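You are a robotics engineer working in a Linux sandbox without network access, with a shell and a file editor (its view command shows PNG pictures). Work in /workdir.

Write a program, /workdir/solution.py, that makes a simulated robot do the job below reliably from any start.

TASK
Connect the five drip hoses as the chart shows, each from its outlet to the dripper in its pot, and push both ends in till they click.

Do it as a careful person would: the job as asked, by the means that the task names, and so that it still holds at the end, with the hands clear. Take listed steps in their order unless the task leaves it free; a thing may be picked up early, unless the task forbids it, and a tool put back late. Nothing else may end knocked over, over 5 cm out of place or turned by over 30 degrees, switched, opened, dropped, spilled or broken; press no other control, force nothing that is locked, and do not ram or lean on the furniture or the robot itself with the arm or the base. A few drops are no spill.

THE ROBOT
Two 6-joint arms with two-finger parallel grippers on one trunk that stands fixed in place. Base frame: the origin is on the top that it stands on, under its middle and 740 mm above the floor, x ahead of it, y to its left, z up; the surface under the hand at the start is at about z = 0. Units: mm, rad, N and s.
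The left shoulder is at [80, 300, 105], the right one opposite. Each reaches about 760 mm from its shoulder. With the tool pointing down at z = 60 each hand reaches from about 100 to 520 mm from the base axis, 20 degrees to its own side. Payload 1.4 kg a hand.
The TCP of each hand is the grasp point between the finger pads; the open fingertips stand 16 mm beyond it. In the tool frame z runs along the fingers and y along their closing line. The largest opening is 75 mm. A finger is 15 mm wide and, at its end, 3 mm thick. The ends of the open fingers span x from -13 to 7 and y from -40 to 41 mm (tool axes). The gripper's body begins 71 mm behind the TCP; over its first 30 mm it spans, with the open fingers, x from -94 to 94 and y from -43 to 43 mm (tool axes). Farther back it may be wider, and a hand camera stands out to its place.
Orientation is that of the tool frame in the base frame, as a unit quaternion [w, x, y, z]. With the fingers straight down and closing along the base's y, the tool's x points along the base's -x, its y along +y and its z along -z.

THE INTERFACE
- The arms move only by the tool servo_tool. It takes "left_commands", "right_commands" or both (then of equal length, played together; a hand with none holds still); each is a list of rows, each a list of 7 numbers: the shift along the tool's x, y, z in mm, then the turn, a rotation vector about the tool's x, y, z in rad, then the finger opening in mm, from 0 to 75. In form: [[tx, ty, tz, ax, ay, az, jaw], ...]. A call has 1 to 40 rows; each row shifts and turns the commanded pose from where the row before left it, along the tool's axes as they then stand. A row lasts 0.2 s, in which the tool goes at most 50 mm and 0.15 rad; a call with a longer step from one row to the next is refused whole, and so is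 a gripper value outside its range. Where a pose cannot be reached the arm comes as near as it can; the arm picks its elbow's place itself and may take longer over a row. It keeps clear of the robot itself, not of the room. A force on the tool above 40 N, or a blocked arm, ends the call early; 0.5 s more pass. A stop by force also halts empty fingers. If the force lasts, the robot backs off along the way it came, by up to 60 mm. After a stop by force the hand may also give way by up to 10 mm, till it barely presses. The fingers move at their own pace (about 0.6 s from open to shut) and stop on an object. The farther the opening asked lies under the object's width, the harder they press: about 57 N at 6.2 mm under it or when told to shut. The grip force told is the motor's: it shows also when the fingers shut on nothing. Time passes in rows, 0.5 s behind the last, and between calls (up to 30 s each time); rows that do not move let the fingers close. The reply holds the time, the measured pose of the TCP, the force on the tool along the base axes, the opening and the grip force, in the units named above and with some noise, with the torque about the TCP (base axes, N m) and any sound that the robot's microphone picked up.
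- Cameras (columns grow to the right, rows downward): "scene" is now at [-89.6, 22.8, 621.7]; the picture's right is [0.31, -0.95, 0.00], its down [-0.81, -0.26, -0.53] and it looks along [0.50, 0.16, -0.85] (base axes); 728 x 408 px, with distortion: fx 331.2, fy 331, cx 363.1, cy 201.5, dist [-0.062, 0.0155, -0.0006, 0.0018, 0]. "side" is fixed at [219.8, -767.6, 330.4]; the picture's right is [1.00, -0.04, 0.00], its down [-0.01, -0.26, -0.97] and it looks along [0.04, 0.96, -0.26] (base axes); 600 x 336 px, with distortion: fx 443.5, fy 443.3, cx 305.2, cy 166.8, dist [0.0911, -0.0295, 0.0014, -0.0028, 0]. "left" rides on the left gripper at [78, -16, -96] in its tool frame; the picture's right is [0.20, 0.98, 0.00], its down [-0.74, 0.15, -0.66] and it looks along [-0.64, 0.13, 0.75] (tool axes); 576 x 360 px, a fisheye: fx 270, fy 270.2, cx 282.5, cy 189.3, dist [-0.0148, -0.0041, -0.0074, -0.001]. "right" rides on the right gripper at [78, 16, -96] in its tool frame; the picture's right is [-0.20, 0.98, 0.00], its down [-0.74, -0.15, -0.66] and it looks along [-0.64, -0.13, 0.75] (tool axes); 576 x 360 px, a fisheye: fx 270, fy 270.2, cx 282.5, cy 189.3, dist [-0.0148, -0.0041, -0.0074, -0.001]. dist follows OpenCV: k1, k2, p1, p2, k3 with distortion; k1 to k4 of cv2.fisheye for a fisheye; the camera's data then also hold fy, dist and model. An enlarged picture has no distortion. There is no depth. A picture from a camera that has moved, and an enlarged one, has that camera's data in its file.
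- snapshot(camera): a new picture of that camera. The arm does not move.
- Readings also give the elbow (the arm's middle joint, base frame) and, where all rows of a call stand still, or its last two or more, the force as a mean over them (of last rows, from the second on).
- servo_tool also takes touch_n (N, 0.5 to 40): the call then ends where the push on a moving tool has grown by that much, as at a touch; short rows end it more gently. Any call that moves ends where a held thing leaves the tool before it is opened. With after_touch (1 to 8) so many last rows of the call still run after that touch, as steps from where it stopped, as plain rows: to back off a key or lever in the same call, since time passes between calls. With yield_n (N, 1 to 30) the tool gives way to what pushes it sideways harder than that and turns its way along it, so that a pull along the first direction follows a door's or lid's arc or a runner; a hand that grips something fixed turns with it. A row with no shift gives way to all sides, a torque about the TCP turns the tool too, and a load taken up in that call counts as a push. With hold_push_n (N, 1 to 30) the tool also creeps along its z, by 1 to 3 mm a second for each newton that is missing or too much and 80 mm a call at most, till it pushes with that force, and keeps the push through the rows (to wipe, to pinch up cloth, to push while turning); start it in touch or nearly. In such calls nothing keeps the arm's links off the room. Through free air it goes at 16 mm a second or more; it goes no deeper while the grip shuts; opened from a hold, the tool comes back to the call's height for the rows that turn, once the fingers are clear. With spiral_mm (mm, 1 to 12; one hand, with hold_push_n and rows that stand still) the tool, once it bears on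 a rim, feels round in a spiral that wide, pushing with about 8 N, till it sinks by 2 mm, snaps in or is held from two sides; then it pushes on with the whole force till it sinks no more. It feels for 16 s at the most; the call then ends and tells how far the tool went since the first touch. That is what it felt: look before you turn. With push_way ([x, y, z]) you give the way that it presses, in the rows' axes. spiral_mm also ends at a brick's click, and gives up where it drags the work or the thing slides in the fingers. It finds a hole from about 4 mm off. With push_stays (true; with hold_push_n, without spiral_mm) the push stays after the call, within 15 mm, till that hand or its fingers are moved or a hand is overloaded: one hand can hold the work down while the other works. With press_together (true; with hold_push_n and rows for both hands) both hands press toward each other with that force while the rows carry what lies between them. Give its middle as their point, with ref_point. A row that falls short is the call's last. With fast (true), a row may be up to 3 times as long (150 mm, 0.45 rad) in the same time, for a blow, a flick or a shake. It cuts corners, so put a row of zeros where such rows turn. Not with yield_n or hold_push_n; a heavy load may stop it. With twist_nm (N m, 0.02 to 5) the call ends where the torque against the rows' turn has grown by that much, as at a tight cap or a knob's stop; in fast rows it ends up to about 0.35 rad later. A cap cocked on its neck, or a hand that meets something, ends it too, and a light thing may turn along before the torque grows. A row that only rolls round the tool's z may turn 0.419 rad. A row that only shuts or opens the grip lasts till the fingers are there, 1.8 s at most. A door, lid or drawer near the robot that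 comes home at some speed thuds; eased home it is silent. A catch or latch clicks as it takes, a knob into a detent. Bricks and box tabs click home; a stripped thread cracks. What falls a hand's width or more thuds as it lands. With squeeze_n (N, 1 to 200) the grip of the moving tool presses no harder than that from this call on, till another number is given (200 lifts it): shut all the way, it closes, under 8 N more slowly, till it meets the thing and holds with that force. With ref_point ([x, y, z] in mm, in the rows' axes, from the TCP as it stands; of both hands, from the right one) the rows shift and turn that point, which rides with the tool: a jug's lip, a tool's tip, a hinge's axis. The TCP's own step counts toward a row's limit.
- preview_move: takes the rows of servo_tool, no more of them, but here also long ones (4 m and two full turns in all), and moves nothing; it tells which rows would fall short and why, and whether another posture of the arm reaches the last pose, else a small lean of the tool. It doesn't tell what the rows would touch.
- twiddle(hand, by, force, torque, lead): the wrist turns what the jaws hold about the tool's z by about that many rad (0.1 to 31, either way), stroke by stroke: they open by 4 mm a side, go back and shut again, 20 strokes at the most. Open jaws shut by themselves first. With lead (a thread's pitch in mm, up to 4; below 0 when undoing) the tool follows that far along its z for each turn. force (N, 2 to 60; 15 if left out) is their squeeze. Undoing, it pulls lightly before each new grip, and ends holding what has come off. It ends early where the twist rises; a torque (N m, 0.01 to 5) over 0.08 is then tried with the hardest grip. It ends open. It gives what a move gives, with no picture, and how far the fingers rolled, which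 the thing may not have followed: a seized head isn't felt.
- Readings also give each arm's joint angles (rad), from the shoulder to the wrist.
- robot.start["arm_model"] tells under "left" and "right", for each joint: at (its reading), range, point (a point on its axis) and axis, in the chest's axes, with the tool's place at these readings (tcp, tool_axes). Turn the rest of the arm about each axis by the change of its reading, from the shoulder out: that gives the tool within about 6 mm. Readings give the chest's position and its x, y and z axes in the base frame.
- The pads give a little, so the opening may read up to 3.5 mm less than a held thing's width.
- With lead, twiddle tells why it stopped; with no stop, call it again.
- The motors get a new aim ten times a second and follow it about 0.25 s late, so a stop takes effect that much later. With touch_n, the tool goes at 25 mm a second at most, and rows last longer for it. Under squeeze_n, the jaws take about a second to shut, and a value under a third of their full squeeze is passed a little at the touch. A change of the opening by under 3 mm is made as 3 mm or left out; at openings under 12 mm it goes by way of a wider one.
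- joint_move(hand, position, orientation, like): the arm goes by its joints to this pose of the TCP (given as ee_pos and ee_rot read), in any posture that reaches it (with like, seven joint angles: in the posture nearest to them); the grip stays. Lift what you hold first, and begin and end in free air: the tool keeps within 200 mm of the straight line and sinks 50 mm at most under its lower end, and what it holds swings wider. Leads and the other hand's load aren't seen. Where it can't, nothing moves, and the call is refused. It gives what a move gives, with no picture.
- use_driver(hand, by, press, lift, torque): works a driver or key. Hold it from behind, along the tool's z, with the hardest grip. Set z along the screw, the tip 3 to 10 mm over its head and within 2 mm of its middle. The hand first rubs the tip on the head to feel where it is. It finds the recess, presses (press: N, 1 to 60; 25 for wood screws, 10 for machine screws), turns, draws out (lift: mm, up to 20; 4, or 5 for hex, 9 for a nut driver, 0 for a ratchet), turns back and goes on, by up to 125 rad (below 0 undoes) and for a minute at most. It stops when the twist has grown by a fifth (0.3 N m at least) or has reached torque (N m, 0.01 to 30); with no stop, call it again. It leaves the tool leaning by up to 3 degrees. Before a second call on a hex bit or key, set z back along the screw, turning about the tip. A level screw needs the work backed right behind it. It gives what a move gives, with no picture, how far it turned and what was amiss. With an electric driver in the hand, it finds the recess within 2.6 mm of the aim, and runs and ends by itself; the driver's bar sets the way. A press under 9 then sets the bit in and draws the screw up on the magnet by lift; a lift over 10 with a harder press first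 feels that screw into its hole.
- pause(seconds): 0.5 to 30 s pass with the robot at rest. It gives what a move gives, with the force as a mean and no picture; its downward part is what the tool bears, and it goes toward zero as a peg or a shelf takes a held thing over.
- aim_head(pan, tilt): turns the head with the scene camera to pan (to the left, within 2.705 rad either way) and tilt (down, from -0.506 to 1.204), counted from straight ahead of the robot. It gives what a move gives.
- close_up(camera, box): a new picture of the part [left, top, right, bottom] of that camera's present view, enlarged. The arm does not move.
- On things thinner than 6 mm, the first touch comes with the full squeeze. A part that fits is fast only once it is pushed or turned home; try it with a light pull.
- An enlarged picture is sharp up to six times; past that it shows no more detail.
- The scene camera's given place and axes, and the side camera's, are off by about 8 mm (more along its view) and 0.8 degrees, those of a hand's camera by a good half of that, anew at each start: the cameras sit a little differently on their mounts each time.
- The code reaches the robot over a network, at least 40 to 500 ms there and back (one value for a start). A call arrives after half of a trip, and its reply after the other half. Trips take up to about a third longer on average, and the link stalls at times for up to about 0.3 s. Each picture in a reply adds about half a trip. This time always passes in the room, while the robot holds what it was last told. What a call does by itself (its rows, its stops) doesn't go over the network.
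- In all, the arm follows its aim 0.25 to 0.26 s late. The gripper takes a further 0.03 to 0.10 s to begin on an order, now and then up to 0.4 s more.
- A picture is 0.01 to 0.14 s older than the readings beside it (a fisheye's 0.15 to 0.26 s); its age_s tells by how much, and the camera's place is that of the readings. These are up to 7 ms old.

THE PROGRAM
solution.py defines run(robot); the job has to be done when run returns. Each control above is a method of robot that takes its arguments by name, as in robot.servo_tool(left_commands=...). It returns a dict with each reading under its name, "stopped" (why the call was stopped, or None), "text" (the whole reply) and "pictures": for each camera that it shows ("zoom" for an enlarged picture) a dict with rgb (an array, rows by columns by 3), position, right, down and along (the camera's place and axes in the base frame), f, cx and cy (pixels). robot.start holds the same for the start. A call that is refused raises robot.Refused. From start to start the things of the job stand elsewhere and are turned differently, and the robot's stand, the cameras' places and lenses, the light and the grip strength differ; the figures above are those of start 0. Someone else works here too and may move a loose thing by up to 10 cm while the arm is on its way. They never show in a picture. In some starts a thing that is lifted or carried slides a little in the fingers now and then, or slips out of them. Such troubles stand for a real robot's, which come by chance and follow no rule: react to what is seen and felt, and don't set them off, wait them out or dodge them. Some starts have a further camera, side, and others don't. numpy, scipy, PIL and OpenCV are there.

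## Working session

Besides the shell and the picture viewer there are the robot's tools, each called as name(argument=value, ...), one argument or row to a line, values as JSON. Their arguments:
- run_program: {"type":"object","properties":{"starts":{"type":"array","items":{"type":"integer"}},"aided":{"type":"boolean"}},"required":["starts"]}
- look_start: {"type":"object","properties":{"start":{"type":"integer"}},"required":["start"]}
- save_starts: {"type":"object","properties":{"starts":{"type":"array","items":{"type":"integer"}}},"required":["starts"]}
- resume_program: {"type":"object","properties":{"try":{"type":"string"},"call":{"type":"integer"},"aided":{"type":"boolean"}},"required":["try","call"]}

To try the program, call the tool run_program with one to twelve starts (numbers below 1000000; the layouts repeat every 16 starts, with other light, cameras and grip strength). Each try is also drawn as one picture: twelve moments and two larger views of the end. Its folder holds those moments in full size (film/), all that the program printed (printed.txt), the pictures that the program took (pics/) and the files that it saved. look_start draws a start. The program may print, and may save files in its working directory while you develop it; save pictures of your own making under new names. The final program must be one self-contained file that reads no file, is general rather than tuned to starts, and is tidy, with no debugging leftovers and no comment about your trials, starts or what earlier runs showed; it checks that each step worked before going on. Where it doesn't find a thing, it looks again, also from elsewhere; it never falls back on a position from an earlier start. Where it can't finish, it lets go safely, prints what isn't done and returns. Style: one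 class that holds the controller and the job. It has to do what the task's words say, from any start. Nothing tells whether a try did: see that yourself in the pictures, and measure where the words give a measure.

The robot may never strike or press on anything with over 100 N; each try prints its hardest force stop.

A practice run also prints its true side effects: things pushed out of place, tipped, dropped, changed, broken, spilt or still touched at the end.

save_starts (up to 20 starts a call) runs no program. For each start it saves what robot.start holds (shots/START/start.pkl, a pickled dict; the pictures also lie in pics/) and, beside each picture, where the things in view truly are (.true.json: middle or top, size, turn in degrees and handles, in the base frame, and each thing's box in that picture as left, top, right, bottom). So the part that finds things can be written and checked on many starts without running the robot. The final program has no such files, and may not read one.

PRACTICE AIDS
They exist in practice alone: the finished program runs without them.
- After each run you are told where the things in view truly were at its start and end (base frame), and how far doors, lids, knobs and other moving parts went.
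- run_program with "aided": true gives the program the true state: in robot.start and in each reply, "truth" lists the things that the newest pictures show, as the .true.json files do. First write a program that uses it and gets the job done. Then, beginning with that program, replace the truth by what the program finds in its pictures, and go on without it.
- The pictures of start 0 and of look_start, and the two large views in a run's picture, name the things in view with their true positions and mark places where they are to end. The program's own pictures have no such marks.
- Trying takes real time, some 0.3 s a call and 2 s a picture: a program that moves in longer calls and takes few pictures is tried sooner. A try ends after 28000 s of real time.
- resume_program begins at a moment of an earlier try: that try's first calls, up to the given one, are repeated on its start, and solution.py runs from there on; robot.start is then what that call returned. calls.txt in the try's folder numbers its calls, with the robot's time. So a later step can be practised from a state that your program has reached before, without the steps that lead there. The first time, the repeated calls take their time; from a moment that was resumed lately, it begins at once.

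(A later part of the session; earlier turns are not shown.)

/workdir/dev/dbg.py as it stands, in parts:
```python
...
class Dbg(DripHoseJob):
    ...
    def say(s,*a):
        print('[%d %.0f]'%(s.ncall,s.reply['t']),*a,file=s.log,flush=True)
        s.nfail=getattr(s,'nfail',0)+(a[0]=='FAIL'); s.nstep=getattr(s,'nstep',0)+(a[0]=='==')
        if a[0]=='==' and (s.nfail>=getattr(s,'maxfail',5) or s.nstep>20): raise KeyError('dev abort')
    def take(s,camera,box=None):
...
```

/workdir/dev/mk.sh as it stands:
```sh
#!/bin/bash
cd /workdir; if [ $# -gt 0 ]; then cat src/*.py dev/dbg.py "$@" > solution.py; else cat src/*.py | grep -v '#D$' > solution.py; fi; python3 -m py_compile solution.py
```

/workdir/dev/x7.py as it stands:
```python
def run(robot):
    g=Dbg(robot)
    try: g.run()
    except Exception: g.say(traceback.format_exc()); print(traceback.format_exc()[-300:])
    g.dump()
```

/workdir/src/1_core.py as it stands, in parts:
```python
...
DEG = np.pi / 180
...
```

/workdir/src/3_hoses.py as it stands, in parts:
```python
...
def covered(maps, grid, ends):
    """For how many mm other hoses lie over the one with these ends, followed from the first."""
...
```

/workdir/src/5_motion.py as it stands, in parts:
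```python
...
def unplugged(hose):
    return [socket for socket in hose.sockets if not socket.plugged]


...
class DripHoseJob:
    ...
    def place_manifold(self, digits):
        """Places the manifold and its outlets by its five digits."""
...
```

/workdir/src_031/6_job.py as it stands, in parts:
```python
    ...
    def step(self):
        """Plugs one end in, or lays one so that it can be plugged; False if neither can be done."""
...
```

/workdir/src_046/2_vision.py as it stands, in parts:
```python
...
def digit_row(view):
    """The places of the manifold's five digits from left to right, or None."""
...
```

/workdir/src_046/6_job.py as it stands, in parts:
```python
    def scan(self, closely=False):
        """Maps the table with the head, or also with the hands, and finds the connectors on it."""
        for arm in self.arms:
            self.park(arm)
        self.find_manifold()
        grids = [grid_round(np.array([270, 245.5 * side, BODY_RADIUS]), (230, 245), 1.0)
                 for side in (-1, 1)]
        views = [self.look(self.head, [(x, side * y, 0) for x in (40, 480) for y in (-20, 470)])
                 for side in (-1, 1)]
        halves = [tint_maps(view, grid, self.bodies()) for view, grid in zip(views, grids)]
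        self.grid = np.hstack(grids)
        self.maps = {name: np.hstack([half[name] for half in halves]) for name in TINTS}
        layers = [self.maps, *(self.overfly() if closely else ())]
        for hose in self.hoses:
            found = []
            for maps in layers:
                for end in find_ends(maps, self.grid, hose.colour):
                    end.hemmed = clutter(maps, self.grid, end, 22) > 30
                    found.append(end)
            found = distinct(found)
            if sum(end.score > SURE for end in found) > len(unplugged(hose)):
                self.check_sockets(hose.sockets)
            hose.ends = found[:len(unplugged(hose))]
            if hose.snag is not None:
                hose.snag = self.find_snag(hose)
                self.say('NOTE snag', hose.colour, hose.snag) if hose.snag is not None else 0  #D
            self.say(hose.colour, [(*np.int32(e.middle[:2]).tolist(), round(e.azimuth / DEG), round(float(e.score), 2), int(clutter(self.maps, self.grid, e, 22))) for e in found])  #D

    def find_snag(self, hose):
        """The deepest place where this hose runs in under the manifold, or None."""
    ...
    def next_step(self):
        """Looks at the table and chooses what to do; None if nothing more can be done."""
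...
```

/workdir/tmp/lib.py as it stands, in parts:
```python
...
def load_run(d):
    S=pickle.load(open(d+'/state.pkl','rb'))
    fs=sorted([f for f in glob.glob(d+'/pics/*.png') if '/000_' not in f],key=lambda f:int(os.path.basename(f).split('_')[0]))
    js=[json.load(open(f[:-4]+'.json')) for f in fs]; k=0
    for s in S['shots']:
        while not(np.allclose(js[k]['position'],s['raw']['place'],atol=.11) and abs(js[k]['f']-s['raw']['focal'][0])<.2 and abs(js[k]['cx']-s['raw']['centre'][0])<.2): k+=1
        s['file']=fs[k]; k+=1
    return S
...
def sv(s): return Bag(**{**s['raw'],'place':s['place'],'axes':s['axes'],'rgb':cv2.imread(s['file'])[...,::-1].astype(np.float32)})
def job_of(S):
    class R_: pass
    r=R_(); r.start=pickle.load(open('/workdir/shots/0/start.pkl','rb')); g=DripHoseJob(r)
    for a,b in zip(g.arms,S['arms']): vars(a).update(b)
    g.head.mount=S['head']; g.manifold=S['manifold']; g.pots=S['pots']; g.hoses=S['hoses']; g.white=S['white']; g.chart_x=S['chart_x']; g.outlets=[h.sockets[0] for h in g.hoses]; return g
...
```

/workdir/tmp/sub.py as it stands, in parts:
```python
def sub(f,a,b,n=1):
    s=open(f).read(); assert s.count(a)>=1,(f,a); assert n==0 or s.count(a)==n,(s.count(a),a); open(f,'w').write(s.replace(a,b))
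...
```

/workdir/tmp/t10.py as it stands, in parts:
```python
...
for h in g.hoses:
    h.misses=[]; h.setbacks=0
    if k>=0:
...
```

```bash
cd /workdir; cat tmp/sub.py; cat tmp/sum.sh; python3 - <<'E'
exec(open('tmp/sub.py').read())
sub(J,'''        least = min(hose.cover for hose in left if hose not in begun or len(begun) == len(left))
        topmost = [hose for hose in left if hose in begun or hose.cover <= least + 1]
''','''        waiting = [hose for hose in left if all(hose is not other for other in begun)]
        topmost = begun + [hose for hose in waiting if all(hose.cover <= other.cover + 1 for other in waiting)]
''')
sub('dev/dbg.py','h.setbacks=0','h.setbacks=0; h.cover=0')
sub('dev/dbg.py','s.nstep>20','s.nstep>26')
E
dev/mk.sh dev/x7.py; cat tmp/t10.py; cat tmp/t12.py; cat tmp/lib.py
```

```text
def sub(f,a,b,n=1):
    s=open(f).read(); assert s.count(a)>=1,(f,a); assert n==0 or s.count(a)==n,(s.count(a),a); open(f,'w').write(s.replace(a,b))
C='/workdir/src/1_core.py'; V='/workdir/src/2_vision.py'; M='/workdir/src/5_motion.py'; J='/workdir/src/6_job.py'; H='/workdir/src/3_hoses.py'; O='/workdir/src/4_outlines.py'
#!/bin/bash
# short summary of runs matching $1
for r in /workdir/runs/$1*; do echo "## $(basename $r)"; python3 - $r/log.txt <<'P'
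import sys,re
out='';n=t0='';ring=''
for l in open(sys.argv[1]):
    m=re.match(r'\[(\d+) (\d+)\] (.*)',l)
    if not m:
        if re.match(r'\s+File|\w+Error',l): out+='\n'+l.rstrip()[:150]
        continue
    n,t0=m[1],m[2]; t=re.sub(r' +',' ',m[3])
    if t.startswith('=='): out+='\n[%s] %s |'%(m[1],re.sub(r'\.\d* ?',' ',t[3:]).replace(' 6 ]',']').replace('PLUG ','').replace('the ','').replace(' pot','').replace('outlet ','o').replace('left','L').replace('right','R'))
    elif t.startswith('worked'): out+=' w'+re.findall(r'-?[\d.]+',t)[2]
    elif t.startswith('tilt'): out+=' T'+''.join(re.findall(r'\((\d+),',t))
    elif t.startswith('push'): out+=' %s:%s'%(t.split()[1],''.join(re.findall(r'\((\d+),',t)))
    elif t.startswith('!!') and 'None snap' in t: out+=' SNAP'
    elif t.startswith('ring'): ring+=' '+t.split()[-1]
    elif t.startswith(('FAIL','!!','Trace','NOTE')): out+=' [%s] '%m[1]+t.replace('servo_tool stopped in row','row').replace('; the commanded pose is now the measured one','')[:110]
print(out[1:], '\nend',n,t0,'ring',max(ring.split() or ['']))
P
done
exec(open('/workdir/tmp/lib.py').read())
# plan offline from a run's last table pictures
r=sorted(glob.glob('/workdir/runs/'+sys.argv[1]+'*'))[-1]; S=load_run(r); g=job_of(S); g.say=lambda *a:print(*a)
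L=[s for s in S['shots'] if s['tag']=='table' and s['zoom']]
k=int(sys.argv[2]) if len(sys.argv)>2 else -2
views=iter([sv(s) for s in L[k:][:2]]); g.look=lambda *a:next(views); g.park=lambda a:0; g.find_manifold=lambda:0; g.check_sockets=lambda s:0
for h in g.hoses:
    h.misses=[]; h.setbacks=0
    if k>=0:
        for x in h.sockets: x.plugged=x.taken=False
        h.snag=g.manifold.place
g.scan()
def show(n,f,*a):
    t=time.time(); step=f(*a)
    print(n,a,'%.1fs'%(time.time()-t),step and (step.hose.colour,step.arm.name,*(('PLUG', step.socket.name, step.thing and step.thing.middle, round(step.heading / DEG)) if hasattr(step, 'socket') else ('MOVE', step.thing.middle, step.thing.width, step.flip,step.place, round(step.azimuth / DEG)))))
for h in g.hoses:
    for e in h.ends: print(h.colour,e.middle,[[round(g.leeway(a,e.middle,e.azimuth+f,an),1) for an,f in ((LEAN,0),(SQUARE,0),(SQUARE,np.pi))] for a in g.arms])
for d in (0,1):
    show('plug',g.next_plug,d); show('move',g.next_move,d); show("draw",g.next_draw,d); show("free",g.next_freeing,d); print(getattr(g.next_freeing(d),"lift",[0,0,0])[1:])
exec(open('/workdir/tmp/lib.py').read())
from scipy.sparse import diags
from scipy.sparse.csgraph import dijkstra
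def covered(maps, grid, ends):
    own = maps[ends[0].colour]
    other = np.max([image for image in maps.values() if image is not own], 0)
    cost = (1 + 8 * blur(np.clip(1 - own + other, 0, 1), 1.0) + 20 * (1 - np.maximum(own, other))).ravel()
    width = own.shape[1]
    strides = {1: 1, width: 1, width - 1: 1.41, width + 1: 1.41}
    graph = diags([(cost[:-i] + cost[i:]) * size / 2 for i, size in strides.items()], list(strides))
    spots = [int(np.int32(end.middle - grid[0, 0]) @ (width, 1, 0)) for end in ends]
    totals, before = dijkstra(graph, False, spots[0], True, limit=4000)
    path = spots[1:] or [np.argmax(5 * length(grid - ends[0].middle).ravel() - totals)]
    while before[path[-1]] >= 0:
        path.append(before[path[-1]])
    return grid.reshape(-1,3)[path],(other - own).ravel()[path],totals[path[0]]
ims=[]
for name in sys.argv[1].split(','):
    r=sorted(glob.glob('/workdir/runs/'+name+'*'))[-1]; S=load_run(r); g=job_of(S); g.say=lambda *a:0
    L=[s for s in S['shots'] if s['tag']=='table' and s['zoom']]
    V=[sv(s) for s in L[1:3]]; views=iter(V); g.look=lambda *a:next(views); g.park=lambda a:0; g.find_manifold=lambda:0; g.check_sockets=lambda s:0
    g.place_manifold(digit_row(sv(L[0])))
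    for h in g.hoses:
        h.snag=None
        for x in h.sockets: x.plugged=x.taken=False
    g.scan(); out=name
    i=[sample(v.rgb,project(v,g.grid)) for v in V]; im=bgr(np.where(g.grid[...,1:2]<0,i[0],i[1])); t=time.time()
    for h in g.hoses:
        line,v,c=covered(g.maps,g.grid,h.ends); out+=' %s %d/%d(%d %.0f)'%(h.colour,(v>.3).sum(),(v>.7).sum(),len(v),c)
        for p in line[v>.3]: cv2.circle(im,tuple(np.int32(p-g.grid[0,0]+.5)[1::-1].tolist()),1,(0,0,255),-1)
    print(out,'%.1fs'%(time.time()-t)); im=im[20:400,80:-80][::-1,::-1].copy(); cv2.putText(im,name,(3,20),0,.6,(0,255,255),2); ims.append(im)
sheet(ims[-6:],2)
import glob,json,pickle,sys,time
exec(compile(''.join(open(f).read() for f in sorted(glob.glob('/workdir/src/*.py'))),'SRC','exec'))
np.set_printoptions(precision=2,suppress=True,linewidth=170)
def lv(path):
    p=json.load(open(path[:-4]+'.json')); p['rgb']=cv2.imread(path)[...,::-1]; return view_of(p)
def bgr(v): return np.clip(getattr(v,'rgb',v),0,255).astype(np.uint8)[...,::-1].copy()
def mark(im,p,c=(0,0,255),s=9):
    for u in np.reshape(p,(-1,2)): cv2.drawMarker(im,tuple(int(round(x)) for x in u),c,0,s)
def sheet(ims,cols,out='/workdir/tmp/a.png',scale=1):
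    h=max(i.shape[0] for i in ims); w=max(i.shape[1] for i in ims); M=np.zeros((-(-len(ims)//cols)*h,cols*w,3),np.uint8)
    for k,i in enumerate(ims): M[k//cols*h:,k%cols*w:][:i.shape[0],:i.shape[1]]=i
    cv2.imwrite(out,cv2.resize(M,None,fx=scale,fy=scale,interpolation=cv2.INTER_AREA if scale<1 else cv2.INTER_LINEAR))
import os
def load_run(d):
    S=pickle.load(open(d+'/state.pkl','rb'))
    fs=sorted([f for f in glob.glob(d+'/pics/*.png') if '/000_' not in f],key=lambda f:int(os.path.basename(f).split('_')[0]))
    js=[json.load(open(f[:-4]+'.json')) for f in fs]; k=0
    for s in S['shots']:
        while not(np.allclose(js[k]['position'],s['raw']['place'],atol=.11) and abs(js[k]['f']-s['raw']['focal'][0])<.2 and abs(js[k]['cx']-s['raw']['centre'][0])<.2): k+=1
        s['file']=fs[k]; k+=1
    return S
def shot(S,n): return [s for s in S['shots'] if s['n']==n][0]
def sv(s): return Bag(**{**s['raw'],'place':s['place'],'axes':s['axes'],'rgb':cv2.imread(s['file'])[...,::-1].astype(np.float32)})
def job_of(S):
    class R_: pass
    r=R_(); r.start=pickle.load(open('/workdir/shots/0/start.pkl','rb')); g=DripHoseJob(r)
    for a,b in zip(g.arms,S['arms']): vars(a).update(b)
    g.head.mount=S['head']; g.manifold=S['manifold']; g.pots=S['pots']; g.hoses=S['hoses']; g.white=S['white']; g.chart_x=S['chart_x']; g.outlets=[h.sockets[0] for h in g.hoses]; return g
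def true_ends(T):
    out=[]
    for t in T:
        if t['name'].endswith('connector'):
            col=t['name'].split()[0]; hs=[x for x in T if x['name']==col+' drip hose']; cc=np.array(t['centre'])
            if not hs: continue
            e=min(hs[0]['corners'],key=lambda k:np.linalg.norm(k-cc)); dd=unit((cc-e)*FLAT); a=np.radians(t['yaw'])
            out.append((col,cc,max([level(a+k*np.pi/2) for k in range(4)],key=lambda v:v@dd)))
    return out
RUNS=['019_start4','020_start17','020_start18','020_start53','020_start90','020_start109','020_start126','022_start35','023_start71','023_start144','023_start156']
```

```bash
cd /workdir; cat > tmp/t10.py <<'E'
exec(open('/workdir/tmp/lib.py').read())
# plan offline from a run's table pictures (index of the first of the two halves)
for name in sys.argv[1].split(','):
    r=sorted(glob.glob('/workdir/runs/'+name+'*'))[-1]; S=load_run(r); g=job_of(S); g.say=lambda *a:print(*a) if len(sys.argv)>3 else 0
    L=[s for s in S['shots'] if s['tag']=='table' and s['zoom']]
    k=int(sys.argv[2])
    views=iter([sv(s) for s in L[k:][:2]]); g.look=lambda *a:next(views); g.park=lambda a:0; g.find_manifold=lambda:0; g.check_sockets=lambda s:0; g.find_pots=lambda n:0
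    if k==1: g.place_manifold(digit_row(sv(L[0])))
    for h in g.hoses:
        h.misses=[]; h.setbacks=0; h.cover=0
        if k==1:
            for x in h.sockets: x.plugged=x.taken=False; x.failed=[]
            h.snag=g.manifold.place; h.draws=0
    sc=g.scan; g.scan=lambda closely=False: print('closely') if closely else sc()
    t=time.time(); step=g.next_step()
    print(name,[(h.colour,h.cover,len(h.ends),h.snag is not None) for h in g.hoses],'%.1fs'%(time.time()-t),step and (step.hose.colour,step.arm.name,step.act.__name__,*(('PLUG', step.socket.name, step.thing and step.thing.middle, round(step.heading / DEG)) if hasattr(step, 'socket') else ('MOVE', step.thing.middle, step.thing.width, step.flip,step.place, round(step.azimuth / DEG)))))
E
ls runs | tail -30; python3 tmp/t10.py 051_start208,051_start209,051_start210,051_start212,051_start216,051_start218 1
```

```text
037_start109
038_start109
039_start109
040_start109
040_start126
041_start109
041_start126
042_start177
042_start178
042_start179
042_start181
043_start178
044_start178
045_start178
046_start194
046_start195
046_start198
046_start199
046_start200
046_start201
047_start2
048_start194
049_start194
050_start194
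051_start208
051_start209
051_start210
051_start212
051_start216
051_start218
051_start208 [('green', 0, 2, False), ('black', 0, 2, False), ('white', 20, 1, False), ('brown', 0, 2, False), ('grey', 14, 2, False)] 3.3s ('brown', 'right', 'plug', 'PLUG', 'outlet 4', array([ 305. , -190.1,    6. ]), 10)
051_start209 [('green', 0, 2, False), ('black', 0, 2, True), ('white', 0, 2, False), ('brown', 5, 2, False), ('grey', 0, 2, False)] 3.6s ('black', 'right', 'free', 'MOVE', array([ 374.24, -101.05,    6.  ]), 5.0, 0, array([250. , -65.5,   6. ]), -41)
051_start210 [('green', 0, 2, False), ('black', 145, 2, True), ('white', 12, 2, False), ('brown', 0, 2, False), ('grey', 0, 2, False)] 3.1s ('brown', 'right', 'plug', 'PLUG', 'outlet 4', array([ 195.3, -128.5,    6. ]), 10)
051_start212 [('green', 0, 2, False), ('black', 0, 2, False), ('white', 1, 2, False), ('brown', 0, 2, False), ('grey', 4, 2, False)] 3.5s ('white', 'left', 'plug', 'PLUG', 'outlet 3', array([183.7, 112.2,   6. ]), -10)
051_start216 [('green', 30, 2, False), ('black', 0, 2, False), ('white', 0, 2, False), ('brown', 0, 2, False), ('grey', 2, 2, False)] 3.4s ('white', 'left', 'plug', 'PLUG', 'outlet 3', array([203. , 329.2,   6. ]), -10)
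051_start218 [('green', 0, 2, False), ('black', 0, 2, False), ('white', 0, 1, False), ('brown', 0, 2, False), ('grey', 27, 2, False)] 3.4s ('brown', 'right', 'plug', 'PLUG', 'outlet 4', array([ 192.7, -174. ,    6. ]), 10)
```

```bash
cd /workdir; python3 - <<'E'
exec(open('tmp/sub.py').read())
sub(J,'''            is_lying = len(unplugged(hose)) == 2 and hose.ends
            hose.cover = covered(self.maps, self.grid, hose.ends) if is_lying else 0
            if hose.snag is not None:
                hose.snag = self.find_snag(hose)
                self.say('NOTE snag', hose.colour, hose.snag) if hose.snag is not None else 0  #D
''','''            if hose.snag is not None:
                hose.snag = self.find_snag(hose)
                self.say('NOTE snag', hose.colour, hose.snag) if hose.snag is not None else 0  #D
            is_lying = len(unplugged(hose)) == 2 and hose.ends and hose.snag is None
            hose.cover = covered(self.maps, self.grid, hose.ends) if is_lying else 0
''')
E
dev/mk.sh dev/x7.py; python3 tmp/t10.py 051_start210 1
```

```text
051_start210 [('green', 0, 2, False), ('black', 0, 2, True), ('white', 12, 2, False), ('brown', 0, 2, False), ('grey', 0, 2, False)] 3.2s ('black', 'right', 'free', 'MOVE', array([ 312.98, -130.33,    6.  ]), 5.0, 0, array([ 280. , -215.5,    6. ]), 79)
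```

run_program(
  starts=[226,232,234,219,220,223],
  aided=true,
)

```text
start 226: the program ran to its end; ended at 766 s after 542 calls; force stops 0; side effects: none; picture: runs/052_start226/film.png
truly, at the start (base frame, mm): green drip hose middle [273.0, -61.0, 3.0]; green hose connector middle [276.0, 165.0, 6.0], turned -173.0 degrees; green hose connector middle [289.0, -287.0, 6.0], turned -174.0 degrees; black drip hose middle [292.0, 36.0, 3.0]; black hose connector middle [256.0, 257.0, 6.0], turned -177.0 degrees; black hose connector middle [328.0, -186.0, 6.0], turned -172.0 degrees; white drip hose middle [229.0, -59.0, 3.0]; white hose connector middle [200.0, 164.0, 6.0], turned -174.0 degrees; white hose connector middle [248.0, -283.0, 6.0], turned -172.0 degrees; brown drip hose middle [232.0, 95.0, 4.0]; brown hose connector middle [252.0, 320.0, 6.0], turned 174.0 degrees; brown hose connector middle [201.0, -128.0, 6.0], turned 177.0 degrees; grey drip hose middle [120.0, 84.0, 3.0]; grey hose connector middle [183.0, 301.0, 6.0], turned 163.0 degrees; grey hose connector middle [57.0, -134.0, 6.0], turned 163.0 degrees; red orchid pot middle [387.0, 339.0, 74.0], turned -90.0 degrees
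truly, at the end (base frame, mm): green drip hose middle [149.0, -16.0, 4.0]; green hose connector middle [284.0, 40.0, 6.0], turned -20.0 degrees; green hose connector middle [171.0, -135.0, 6.0], turned -145.0 degrees; black drip hose middle [150.0, -16.0, 4.0]; black hose connector middle [275.0, 59.0, 6.0], turned 172.0 degrees; black hose connector middle [174.0, -110.0, 7.0], turned -27.0 degrees; white drip hose middle [380.0, -62.0, 69.0]; white hose connector middle [327.0, 80.0, 54.0], turned -11.0 degrees; white hose connector middle [398.0, -178.0, 107.0], turned -171.0 degrees; brown drip hose middle [433.0, 129.0, 129.0]; brown hose connector middle [406.0, 208.0, 107.0], turned -9.0 degrees; brown hose connector middle [327.0, 30.0, 53.0], turned -170.0 degrees; grey drip hose middle [414.0, -85.0, 127.0]; grey hose connector middle [326.0, -20.0, 53.0], turned -9.0 degrees; grey hose connector middle [381.0, -57.0, 107.0], turned -169.0 degrees; red orchid pot middle [387.0, 339.0, 74.0], turned -90.0 degrees
The grey hose: the left arm does not get there.
The green hose: it was not taken cleanly.
The green hose: something lies against it.
The green hose: something lies against it.
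The green hose: something lies against it.
^^^^^^^^^^^^^^^^^^^^^^^^^^^^^^^^^^^^^^^
  File "solution.py", line 1744, in say
    if a[0]=='==' and (s.nfail>=getattr(s,'maxfail',5) or s.nstep>26): raise KeyError('dev abort')
                                                                       ^^^^^^^^^^^^^^^^^^^^^^^^^^^
KeyError: 'dev abort'

start 232: the program ran to its end; ended at 880 s after 589 calls; force stops 0; side effects: none; picture: runs/052_start232/film.png
truly, at the start (base frame, mm): green drip hose middle [345.0, -47.0, 3.0]; green hose connector middle [291.0, 173.0, 6.0], turned -167.0 degrees; green hose connector middle [398.0, -267.0, 6.0], turned -169.0 degrees; black drip hose middle [364.0, 21.0, 3.0]; black hose connector middle [353.0, 247.0, 6.0], turned -178.0 degrees; black hose connector middle [374.0, -205.0, 6.0], turned -108.0 degrees; white drip hose middle [210.0, 103.0, 4.0]; white hose connector middle [201.0, 328.0, 6.0], turned -174.0 degrees; white hose connector middle [235.0, -120.0, 6.0], turned -166.0 degrees; brown drip hose middle [293.0, 97.0, 3.0]; brown hose connector middle [260.0, 321.0, 6.0], turned -171.0 degrees; brown hose connector middle [326.0, -128.0, 6.0], turned -171.0 degrees; grey drip hose middle [228.0, 5.0, 3.0]; grey hose connector middle [243.0, 229.0, 6.0], turned 178.0 degrees; grey hose connector middle [208.0, -219.0, 6.0], turned 180.0 degrees; red orchid pot middle [432.0, 291.0, 74.0], turned -85.0 degrees
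truly, at the end (base frame, mm): green drip hose middle [465.0, 74.0, 93.0]; green hose connector middle [497.0, 25.0, 107.0], turned 159.0 degrees; green hose connector middle [413.0, 122.0, 53.0], turned -150.0 degrees; black drip hose middle [449.0, 156.0, 174.0]; black hose connector middle [416.0, 72.0, 53.0], turned -10.0 degrees; black hose connector middle [413.0, 289.0, 107.0], turned 169.0 degrees; white drip hose middle [509.0, -103.0, 120.0]; white hose connector middle [420.0, 22.0, 53.0], turned -10.0 degrees; white hose connector middle [478.0, -239.0, 107.0], turned -171.0 degrees; brown drip hose middle [533.0, 71.0, 123.0]; brown hose connector middle [509.0, 139.0, 107.0], turned -11.0 degrees; brown hose connector middle [424.0, -28.0, 53.0], turned -169.0 degrees; grey drip hose middle [499.0, -154.0, 113.0]; grey hose connector middle [427.0, -77.0, 53.0], turned -11.0 degrees; grey hose connector middle [494.0, -121.0, 107.0], turned -170.0 degrees; red orchid pot middle [432.0, 291.0, 74.0], turned -86.0 degrees
The white hose: something lies against it.
The white hose: something lies against it.
The brown hose: the left arm was held back.

start 234: the program ran to its end; ended at 669 s after 454 calls; force stops 2, the hardest at 40 N; side effects: dl manifold tipped; dl pot yellow tipped; dl pot blue tipped; dl grey hose is still touched; picture: runs/052_start234/film.png
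truly, at the start (base frame, mm): green drip hose middle [225.0, -73.0, 4.0]; green hose connector middle [233.0, 153.0, 6.0], turned 176.0 degrees; green hose connector middle [196.0, -296.0, 6.0], turned 177.0 degrees; black drip hose middle [263.0, 34.0, 3.0]; black hose connector middle [250.0, 260.0, 6.0], turned -177.0 degrees; black hose connector middle [275.0, -192.0, 6.0], turned -177.0 degrees; white drip hose middle [124.0, 115.0, 3.0]; white hose connector middle [149.0, 340.0, 6.0], turned 173.0 degrees; white hose connector middle [98.0, -110.0, 6.0], turned 173.0 degrees; brown drip hose middle [194.0, 53.0, 4.0]; brown hose connector middle [194.0, 280.0, 6.0], turned -179.0 degrees; brown hose connector middle [193.0, -173.0, 6.0], turned -168.0 degrees; grey drip hose middle [199.0, -104.0, 3.0]; grey hose connector middle [143.0, 115.0, 6.0], turned -164.0 degrees; grey hose connector middle [254.0, -324.0, 6.0], turned -165.0 degrees; red orchid pot middle [333.0, 309.0, 74.0], turned -73.0 degrees
truly, at the end (base frame, mm): green drip hose middle [270.0, -291.0, 170.0]; green hose connector middle [268.0, -289.0, 164.0], turned -27.0 degrees; green hose connector middle [367.0, -211.0, 68.0], turned 139.0 degrees; black drip hose middle [264.0, 31.0, 3.0]; black hose connector middle [251.0, 257.0, 6.0], turned -176.0 degrees; black hose connector middle [276.0, -195.0, 6.0], turned -177.0 degrees; white drip hose middle [196.0, -411.0, 269.0]; white hose connector middle [244.0, -343.0, 244.0], turned -26.0 degrees; white hose connector middle [140.0, -424.0, 107.0], turned -176.0 degrees; brown drip hose middle [270.0, -256.0, 140.0]; brown hose connector middle [301.0, -93.0, 32.0], turned 134.0 degrees; brown hose connector middle [233.0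, -369.0, 284.0], turned 165.0 degrees; grey drip hose middle [231.0, -395.0, 305.0]; grey hose connector middle [230.0, -399.0, 107.0], turned 7.0 degrees; grey hose connector middle [221.0, -395.0, 329.0], turned 168.0 degrees; drip manifold middle [227.0, -369.0, 234.0], turned -114.0 degrees
The green hose: something lies against it.
The green hose: something lies against it.
The black hose: the right arm was held back.
Parking: the right arm was held back.
Parking: the right arm stopped: stopped in row 4 (right hand): the arm was blocked; the commanded pose is now the measured one.
Parking: the right arm stopped: stopped in row 2 (right hand): the force on the tool passed its limit at 40 N (the readings are from after the stop); the commanded pose is now the measured one.
Connecting: the right arm cannot be parked.
Letting go: a pose is out of reach.
Parking: the right arm was held back.
Parking: the right arm stopped: stopped in row 4 (right hand): the arm was blocked; the commanded pose is now the measured one.
Parking: the right arm stopped: stopped in row 5 (right hand): the force on the tool passed its limit at 40 N (the readings are from after the stop); the commanded pose is now the measured one.
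Parking: the right arm cannot be parked.
Not done: the black hose is not clicked into outlet 2.
Not done: the black hose is not clicked into the red pot.

start 219: the program ran to its end; ended at 775 s after 528 calls; force stops 0; side effects: none; picture: runs/052_start219/film.png
truly, at the start (base frame, mm): green drip hose middle [255.0, 148.0, 3.0]; green hose connector middle [283.0, 372.0, 6.0], turned 174.0 degrees; green hose connector middle [223.0, -76.0, 6.0], turned 170.0 degrees; black drip hose middle [361.0, 148.0, 3.0]; black hose connector middle [382.0, 374.0, 6.0], turned 172.0 degrees; black hose connector middle [343.0, -78.0, 6.0], turned 173.0 degrees; white drip hose middle [225.0, -1.0, 5.0]; white hose connector middle [215.0, 215.0, 6.0], turned -173.0 degrees; white hose connector middle [262.0, -216.0, 6.0], turned 179.0 degrees; brown drip hose middle [332.0, -27.0, 3.0]; brown hose connector middle [334.0, 199.0, 6.0], turned 179.0 degrees; brown hose connector middle [330.0, -254.0, 6.0], turned 179.0 degrees; grey drip hose middle [279.0, 25.0, 3.0]; grey hose connector middle [257.0, 250.0, 6.0], turned -98.0 degrees; grey hose connector middle [300.0, -201.0, 6.0], turned -174.0 degrees; red orchid pot middle [475.0, 329.0, 74.0], turned -97.0 degrees
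truly, at the end (base frame, mm): green drip hose middle [521.0, 164.0, 143.0]; green hose connector middle [418.0, 175.0, 53.0], turned -9.0 degrees; green hose connector middle [493.0, 87.0, 107.0], turned 169.0 degrees; black drip hose middle [498.0, 218.0, 156.0]; black hose connector middle [418.0, 125.0, 53.0], turned -11.0 degrees; black hose connector middle [456.0, 330.0, 107.0], turned 171.0 degrees; white drip hose middle [508.0, -54.0, 128.0]; white hose connector middle [418.0, 75.0, 53.0], turned -11.0 degrees; white hose connector middle [477.0, -179.0, 107.0], turned -170.0 degrees; brown drip hose middle [519.0, 98.0, 133.0]; brown hose connector middle [482.0, 208.0, 107.0], turned -10.0 degrees; brown hose connector middle [418.0, 25.0, 53.0], turned -169.0 degrees; grey drip hose middle [505.0, -77.0, 151.0]; grey hose connector middle [496.0, -38.0, 107.0], turned 14.0 degrees; grey hose connector middle [418.0, -25.0, 53.0], turned -170.0 degrees; red orchid pot middle [475.0, 329.0, 74.0], turned -97.0 degrees

start 220: the program ran to its end; ended at 891 s after 612 calls; force stops 0; side effects: none; picture: runs/052_start220/film.png
truly, at the start (base frame, mm): green drip hose middle [231.0, 28.0, 3.0]; green hose connector middle [178.0, 240.0, 6.0], turned -141.0 degrees; green hose connector middle [230.0, -197.0, 6.0], turned 176.0 degrees; black drip hose middle [317.0, 57.0, 3.0]; black hose connector middle [302.0, 283.0, 6.0], turned -177.0 degrees; black hose connector middle [332.0, -169.0, 6.0], turned -177.0 degrees; white drip hose middle [174.0, -31.0, 3.0]; white hose connector middle [174.0, 195.0, 6.0], turned -177.0 degrees; white hose connector middle [176.0, -258.0, 6.0], turned 179.0 degrees; brown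 drip hose middle [264.0, 96.0, 3.0]; brown hose connector middle [248.0, 322.0, 6.0], turned -178.0 degrees; brown hose connector middle [280.0, -130.0, 6.0], turned -179.0 degrees; grey drip hose middle [171.0, 152.0, 3.0]; grey hose connector middle [203.0, -72.0, 6.0], turned -174.0 degrees; yellow orchid pot middle [478.0, 192.0, 74.0], turned -87.0 degrees; red orchid pot middle [391.0, 324.0, 74.0], turned -110.0 degrees
truly, at the end (base frame, mm): green drip hose middle [485.0, 118.0, 128.0]; green hose connector middle [372.0, 173.0, 53.0], turned -10.0 degrees; green hose connector middle [445.0, 67.0, 107.0], turned 170.0 degrees; black drip hose middle [425.0, 263.0, 105.0]; black hose connector middle [373.0, 123.0, 53.0], turned -10.0 degrees; black hose connector middle [373.0, 329.0, 108.0], turned 170.0 degrees; white drip hose middle [386.0, -34.0, 83.0]; white hose connector middle [446.0, -169.0, 107.0], turned -35.0 degrees; white hose connector middle [374.0, 73.0, 53.0], turned -169.0 degrees; brown drip hose middle [483.0, 117.0, 122.0]; brown hose connector middle [458.0, 192.0, 107.0], turned -10.0 degrees; brown hose connector middle [375.0, 23.0, 54.0], turned -170.0 degrees; grey drip hose middle [455.0, -98.0, 130.0]; grey hose connector middle [441.0, -48.0, 107.0], turned -10.0 degrees; grey hose connector middle [376.0, -27.0, 53.0], turned -170.0 degrees; red orchid pot middle [392.0, 323.0, 74.0], turned -110.0 degrees
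The white hose: something lies against it.

start 223: the program ran to its end; ended at 1018 s after 716 calls; force stops 0; side effects: none; picture: runs/052_start223/film.png
truly, at the start (base frame, mm): green drip hose middle [311.0, 114.0, 3.0]; green hose connector middle [338.0, 339.0, 6.0], turned 173.0 degrees; green hose connector middle [285.0, -111.0, 6.0], turned 173.0 degrees; black drip hose middle [360.0, 6.0, 3.0]; black hose connector middle [346.0, 233.0, 6.0], turned -177.0 degrees; black hose connector middle [375.0, -220.0, 6.0], turned -180.0 degrees; white drip hose middle [168.0, 33.0, 3.0]; white hose connector middle [208.0, 257.0, 6.0], turned 169.0 degrees; white hose connector middle [128.0, -190.0, 6.0], turned 169.0 degrees; brown drip hose middle [374.0, 63.0, 3.0]; brown hose connector middle [388.0, 289.0, 6.0], turned 178.0 degrees; brown hose connector middle [363.0, -163.0, 6.0], turned -101.0 degrees; grey drip hose middle [268.0, 100.0, 3.0]; grey hose connector middle [286.0, 326.0, 6.0], turned 175.0 degrees; grey hose connector middle [249.0, -125.0, 6.0], turned 175.0 degrees; purple orchid pot middle [460.0, -236.0, 74.0], turned -103.0 degrees
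truly, at the end (base frame, mm): green drip hose middle [530.0, 103.0, 128.0]; green hose connector middle [418.0, 135.0, 53.0], turned -10.0 degrees; green hose connector middle [495.0, 30.0, 108.0], turned 159.0 degrees; black drip hose middle [514.0, 168.0, 153.0]; black hose connector middle [417.0, 85.0, 53.0], turned -55.0 degrees; black hose connector middle [498.0, 285.0, 107.0], turned 124.0 degrees; white drip hose middle [487.0, -99.0, 134.0]; white hose connector middle [416.0, 35.0, 53.0], turned -10.0 degrees; white hose connector middle [441.0, -231.0, 107.0], turned -170.0 degrees; brown drip hose middle [517.0, 89.0, 138.0]; brown hose connector middle [416.0, -15.0, 53.0], turned -11.0 degrees; brown hose connector middle [498.0, 167.0, 108.0], turned 169.0 degrees; grey drip hose middle [510.0, -36.0, 143.0]; grey hose connector middle [415.0, -65.0, 53.0], turned -10.0 degrees; grey hose connector middle [493.0, -99.0, 107.0], turned -169.0 degrees
The green hose: the left arm was held back.
The brown hose: something lies against it.
The black hose: it did not stay in outlet 2.
```

```bash
cd /workdir; tmp/sum.sh 052
```

```text
## 052_start219
[60] white L o3 [203 219] -10 | w-3.1 T 16: 28: 30: 30: SNAP 32:2
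[99] white R purple [ 249 -218] 10 | w-4.4 T 16: SNAP 28:
[135] brown R o4 [ 314 -253] 10 | w-3.8 T 16: SNAP 28:
[175] brown L yellow [321 210] -10 | w-4.3 T 16: SNAP 28:
[213] grey R o5 [ 286 -199] 10 | w-3.4 T 16: SNAP 28:
[255] grey L MOVE [256 177] 5 [160 54] 79 |
[278] grey L orange [178 127] -30 | w-4.4 T 16: SNAP 28:
[313] green L o1 [272 382] -10 | w-3.8 T 16: SNAP 28:
[346] green R MOVE [210 -63] 12 [200 -20] -136 |
[371] green L blue [200 -26] -10 | w-4.2 T 16: SNAP 28:
[409] black R MOVE [329 -76] 12 [245 -20] -130 |
[432] black L o2 [371 382] -10 | w-3.2 T 16: 28: 30: 30: SNAP 32:1
[471] black L red [243 -28] -10 | w0.1 w-4.5 T 16: SNAP 28: 
end 527 772 ring 0.30
## 052_start220
[62] brown R o4 [ 280 -131] 10 | w-2.9 T 16: SNAP 28:
[98] brown L yellow [248 321] -10 | w-5. T 16: SNAP 28:
[134] green L o1 [178 239] -10 | w-2.4 w-3.3 T 16: SNAP 28:
[173] green R MOVE [ 239 -165] 12 [110 84] -161 |
[197] green L blue [110 81] -10 | w-3.8 T 16: 28: 30: 30: 32:2 33:1 34:3 SNAP 35:3
[247] black L o2 [302 284] -10 | w-3.6 T 16: 28: 30: 30: SNAP 32:2
[285] black R MOVE [ 332 -165] 12 [110 69] -169 |
[309] black L red [110 67] -10 | w-4.3 T 16: 28: 30: 30: 32:1 33:2 34:4 SNAP 35:3
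[355] white R o3 [ 176 -259] 10 | w-4.5 T 16: SNAP 28:
[394] white L MOVE [173 195] 12 [110 99] 151 | [396] FAIL The white hose something lies against it
[404] white L MOVE [190 129] 5 [175 -5] 105 |
[428] white L MOVE [156 58] 12 [125 -50] -177 |
[452] white R purple [125 -45] 10 | w-4.3 T 16: SNAP 28:
[488] grey R MOVE [203 -71] 12 [215 -80] -59 |
[512] grey R o5 [213 -83] 10 | w0. w-3.3 T 16: 28: 30: SNAP 30:
[570] grey L orange [177 285] -10 | w-4.6 T 16: SNAP 28: 
end 611 889 ring 0.29
## 052_start223
[62] white L o3 [213 256] -10 | w-3. T 16: 28: SNAP 30:
[101] white R purple [ 149 -180] 10 | w-4.2 T 16: SNAP 28:
[141] green L o1 [342 339] -10 | w-3.3 T 16: 28: 30: 30: SNAP 32:1
[180] green R MOVE [ 287 -107] 12 [200 -50] -140 |
[204] green L blue [202 -50] -20 | [205] NOTE stray [-1. -1.1 -0.5 0.3 0.7 -1.5] 547.4 [206] FAIL The green hose the left arm was held back
[213] green R MOVE [201 -50] 12 [185 -20] -146 |
[237] green L blue [185 -20] -20 | [260] !! row 24 (left hand): the arm was blocked None w-1.7 [262] !! row 25 (left hand): the arm was blocked None w-2.4 T 16: SNAP 28:
[277] grey L o5 [291 326] -10 | w-3.7 T 16: SNAP 28:
[315] grey R MOVE [ 252 -111] 12 [ 140 -110] -170 |
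[338] grey R orange [ 137 -113] 10 | w-3.2 T 16: SNAP 28:
[382] brown R MOVE [ 366 -164] 12 [ 320 -170] -76 | [384] FAIL The brown hose something lies against it
[391] brown L MOVE [392 288] 12 [290 234] 101 |
[413] brown L MOVE [275 246] 12 [230 234] 109 |
[436] brown L o4 [226 235] -10 | w-3. T 16: SNAP 28:
[473] brown R MOVE [ 370 -130] 5 [250 -35] -64 |
[497] brown R MOVE [258 -20] 5 [145 69] -61 |
[519] black R o2 [ 296 -120] 10 | w-4.9 T [543] FAIL The black hose it did not stay in outlet 2
[552] brown L yellow [165 19] -10 | w-3.1 T 16: SNAP 28:
[587] black L MOVE [357 235] 12 [185 369] 120 |
[610] black L o2 [176 366] -10 | w-3.5 T 16: SNAP 28:
[648] black L MOVE [285 74] 12 [140 54] -173 |
[672] black L red [143 48] -10 | w-4.9 T 16: SNAP 28: 
end 715 1016 ring 0.33
## 052_start226
[60] NOTE snag black [307. -60.5 6. ]
[60] black R MOVE [ 311 -120] 5 [ 280 -215] 80 |
[107] brown R o4 [ 194 -127] 10 | w-3.3 T 16: SNAP 28:
[144] brown L yellow [242 320] -10 | w-4.5 T 16: 28: SNAP 30:
[183] white L o3 [191 165] -10 | w-2.9 T 16: 28: 30: 30: 32:5 SNAP 33:2
[230] white R MOVE [ 244 -258] 12 [ 200 -185] -92 |
[254] white R purple [ 191 -189] 10 | [266] NOTE stray [ 0. 0. 0. 0. -0. -0.] 18.5 w-3.2 T 16: 28: 30: 30: 32:5 33:2 SNAP 34:1
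[300] grey L o5 [175 303] -10 | [303] FAIL The grey hose the left arm does not get there
[310] grey L MOVE [175 303] 12 [200 249] 69 |
[333] grey L o5 [189 255] -10 | w-2.9 T 16: 28: SNAP 30:
[380] grey R orange [ 49 -137] 10 | w-4.3 T 16: 28: 30: 30: SNAP 32:3
[424] green R MOVE [ 273 -233] 5 [ 220 -125] -70 |
[448] green L MOVE [268 100] 5 [265 -20] 81 |
[474] black R MOVE [ 180 -169] 5 [130 -65] -47 |
[497] green L MOVE [141 -95] 5 [280 -5] -130 | [507] FAIL The green hose it was not taken cleanly
[515] green L o1 [275 42] -10 | [517] FAIL The green hose something lies against it
[524] green R o1 [ 166 -135] 40 | [526] FAIL The green hose something lies against it
[533] green L MOVE [275 42] 12 [215 279] 83 | [535] FAIL The green hose something lies against it
[542] green R MOVE [ 166 -135] 12 [ 200 -365] -101 | [542] Traceback (most recent call last):
  File "solution.py", line 1762, in run
  File "solution.py", line 1689, in run
  File "solution.py", line 1660, in attempt
  File "solution.py", line 1680, in connect_all
  File "solution.py", line 1744, in say
KeyError: 'dev abort' 
end 542 766 ring 
## 052_start232
[62] white L o3 [204 330] -10 | w0.3 w-4.7 T 16: 28: 30: 30: 32:4 SNAP 33:1
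[117] white R purple [ 234 -121] 10 | [119] FAIL The white hose something lies against it
[126] white R MOVE [ 234 -121] 12 [ 155 -110] -153 | [128] FAIL The white hose something lies against it
[135] grey L o5 [246 231] -10 | w-3.9 T 16: SNAP 28:
[175] grey R orange [ 214 -208] 10 | w-4.7 T 16: SNAP 28:
[212] white R purple [ 234 -121] 10 | w-4.7 T 16: SNAP 28:
[247] brown R o4 [ 329 -126] 10 | w-4.5 T 16: SNAP 28:
[285] brown L yellow [272 287] -10 | [286] NOTE stray [-1. -1. -0.7 0. -0.5 0.6] 386.2 [287] FAIL The brown hose the left arm was held back
[294] brown L MOVE [272 287] 12 [215 189] 134 |
[318] brown L yellow [208 194] -10 | w-3.3 T 16: SNAP 28:
[352] black L MOVE [355 248] 12 [230 189] 110 |
[375] black L o2 [225 192] -10 | w-2.8 T 16: 28: 30: 30: SNAP 32:2
[416] green R o1 [ 401 -266] 30 | [435] !! row 24 (right hand): the arm was blocked None w-3.1 T 16: SNAP 28:
[450] green L MOVE [310 164] 12 [140 159] 172 |
[474] green L blue [144 173] -20 | w0.4 w-5.3 T 16: 28: 30: 30: SNAP 32:1
[524] black R MOVE [ 372 -211] 12 [200 -95] -142 |
[547] black L red [197 -97] -10 | w-4.6 T 16: SNAP 28: 
end 588 877 ring 0.31
## 052_start234
[62] brown R o4 [ 192 -174] 10 | w-4.2 T 16: SNAP 28:
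[100] brown L yellow [191 284] -10 | w-3.6 T 16: 28: 30: 30: 32:7 SNAP 33:3
[142] green L o1 [230 155] -10 | w-3.9 T 16: 28: SNAP 30:
[179] green R MOVE [ 208 -214] 12 [140 -95] -151 | [181] FAIL The green hose something lies against it
[205] white L MOVE [124 159] 5 [220 39] 103 |
[228] white L o3 [165 218] -10 | w-3.8 T 16: SNAP 28:
[268] white R purple [ 78 -132] 10 | w-3.4 T 16: 28: 30: 30: SNAP 32:2
[308] green R MOVE [ 208 -214] 12 [125 -80] -156 | [310] FAIL The green hose something lies against it
[318] green R blue [ 208 -214] 10 | w-4.7 T 16: 28: 30: 30: 32:2 SNAP 33:1
[361] grey R o5 [ 254 -327] 10 | w-4.4 T 16: SNAP 28:
[405] grey L orange [139 120] -40 | w-4.4 T 16: SNAP 28:
[441] black R o2 [ 274 -192] 10 | [442] NOTE stray [-0. -0.1 -0. 0.2 0.4 0. ] 88.2 [443] !! joint_move stopped (right hand): the held thing left the tool None [443] FAIL The black hose the right arm was held back [446] NOTE stray [0.1 0.1 0. 0.2 0.1 0. ] 69.8 [446] FAIL Parking the right arm was held back [447] !! row 4 (right hand): the arm was blocked None [447] FAIL Parking the right arm stopped: stopped in row 4 (right hand): the arm was blocked [448] !! row 2 (right hand): the force on the tool passed its limit at 40 N (the readings are from after the stop) N [448] FAIL Parking the right arm stopped: stopped in row 2 (right hand): the force on the tool passed its limit at 4 [448] FAIL Connecting the right arm cannot be parked [448] FAIL Letting go a pose is out of reach [449] NOTE stray [0.2 0. 0.1 0.2 0.1 0. ] 73.2 [449] FAIL Parking the right arm was held back [450] !! row 4 (right hand): the arm was blocked None [450] FAIL Parking the right arm stopped: stopped in row 4 (right hand): the arm was blocked [451] !! row 5 (right hand): the force on the tool passed its limit at 40 N (the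 readings are from after the stop) N [451] FAIL Parking the right arm stopped: stopped in row 5 (right hand): the force on the tool passed its limit at 4 [451] FAIL Parking the right arm cannot be parked 
end 451 669 ring 
```

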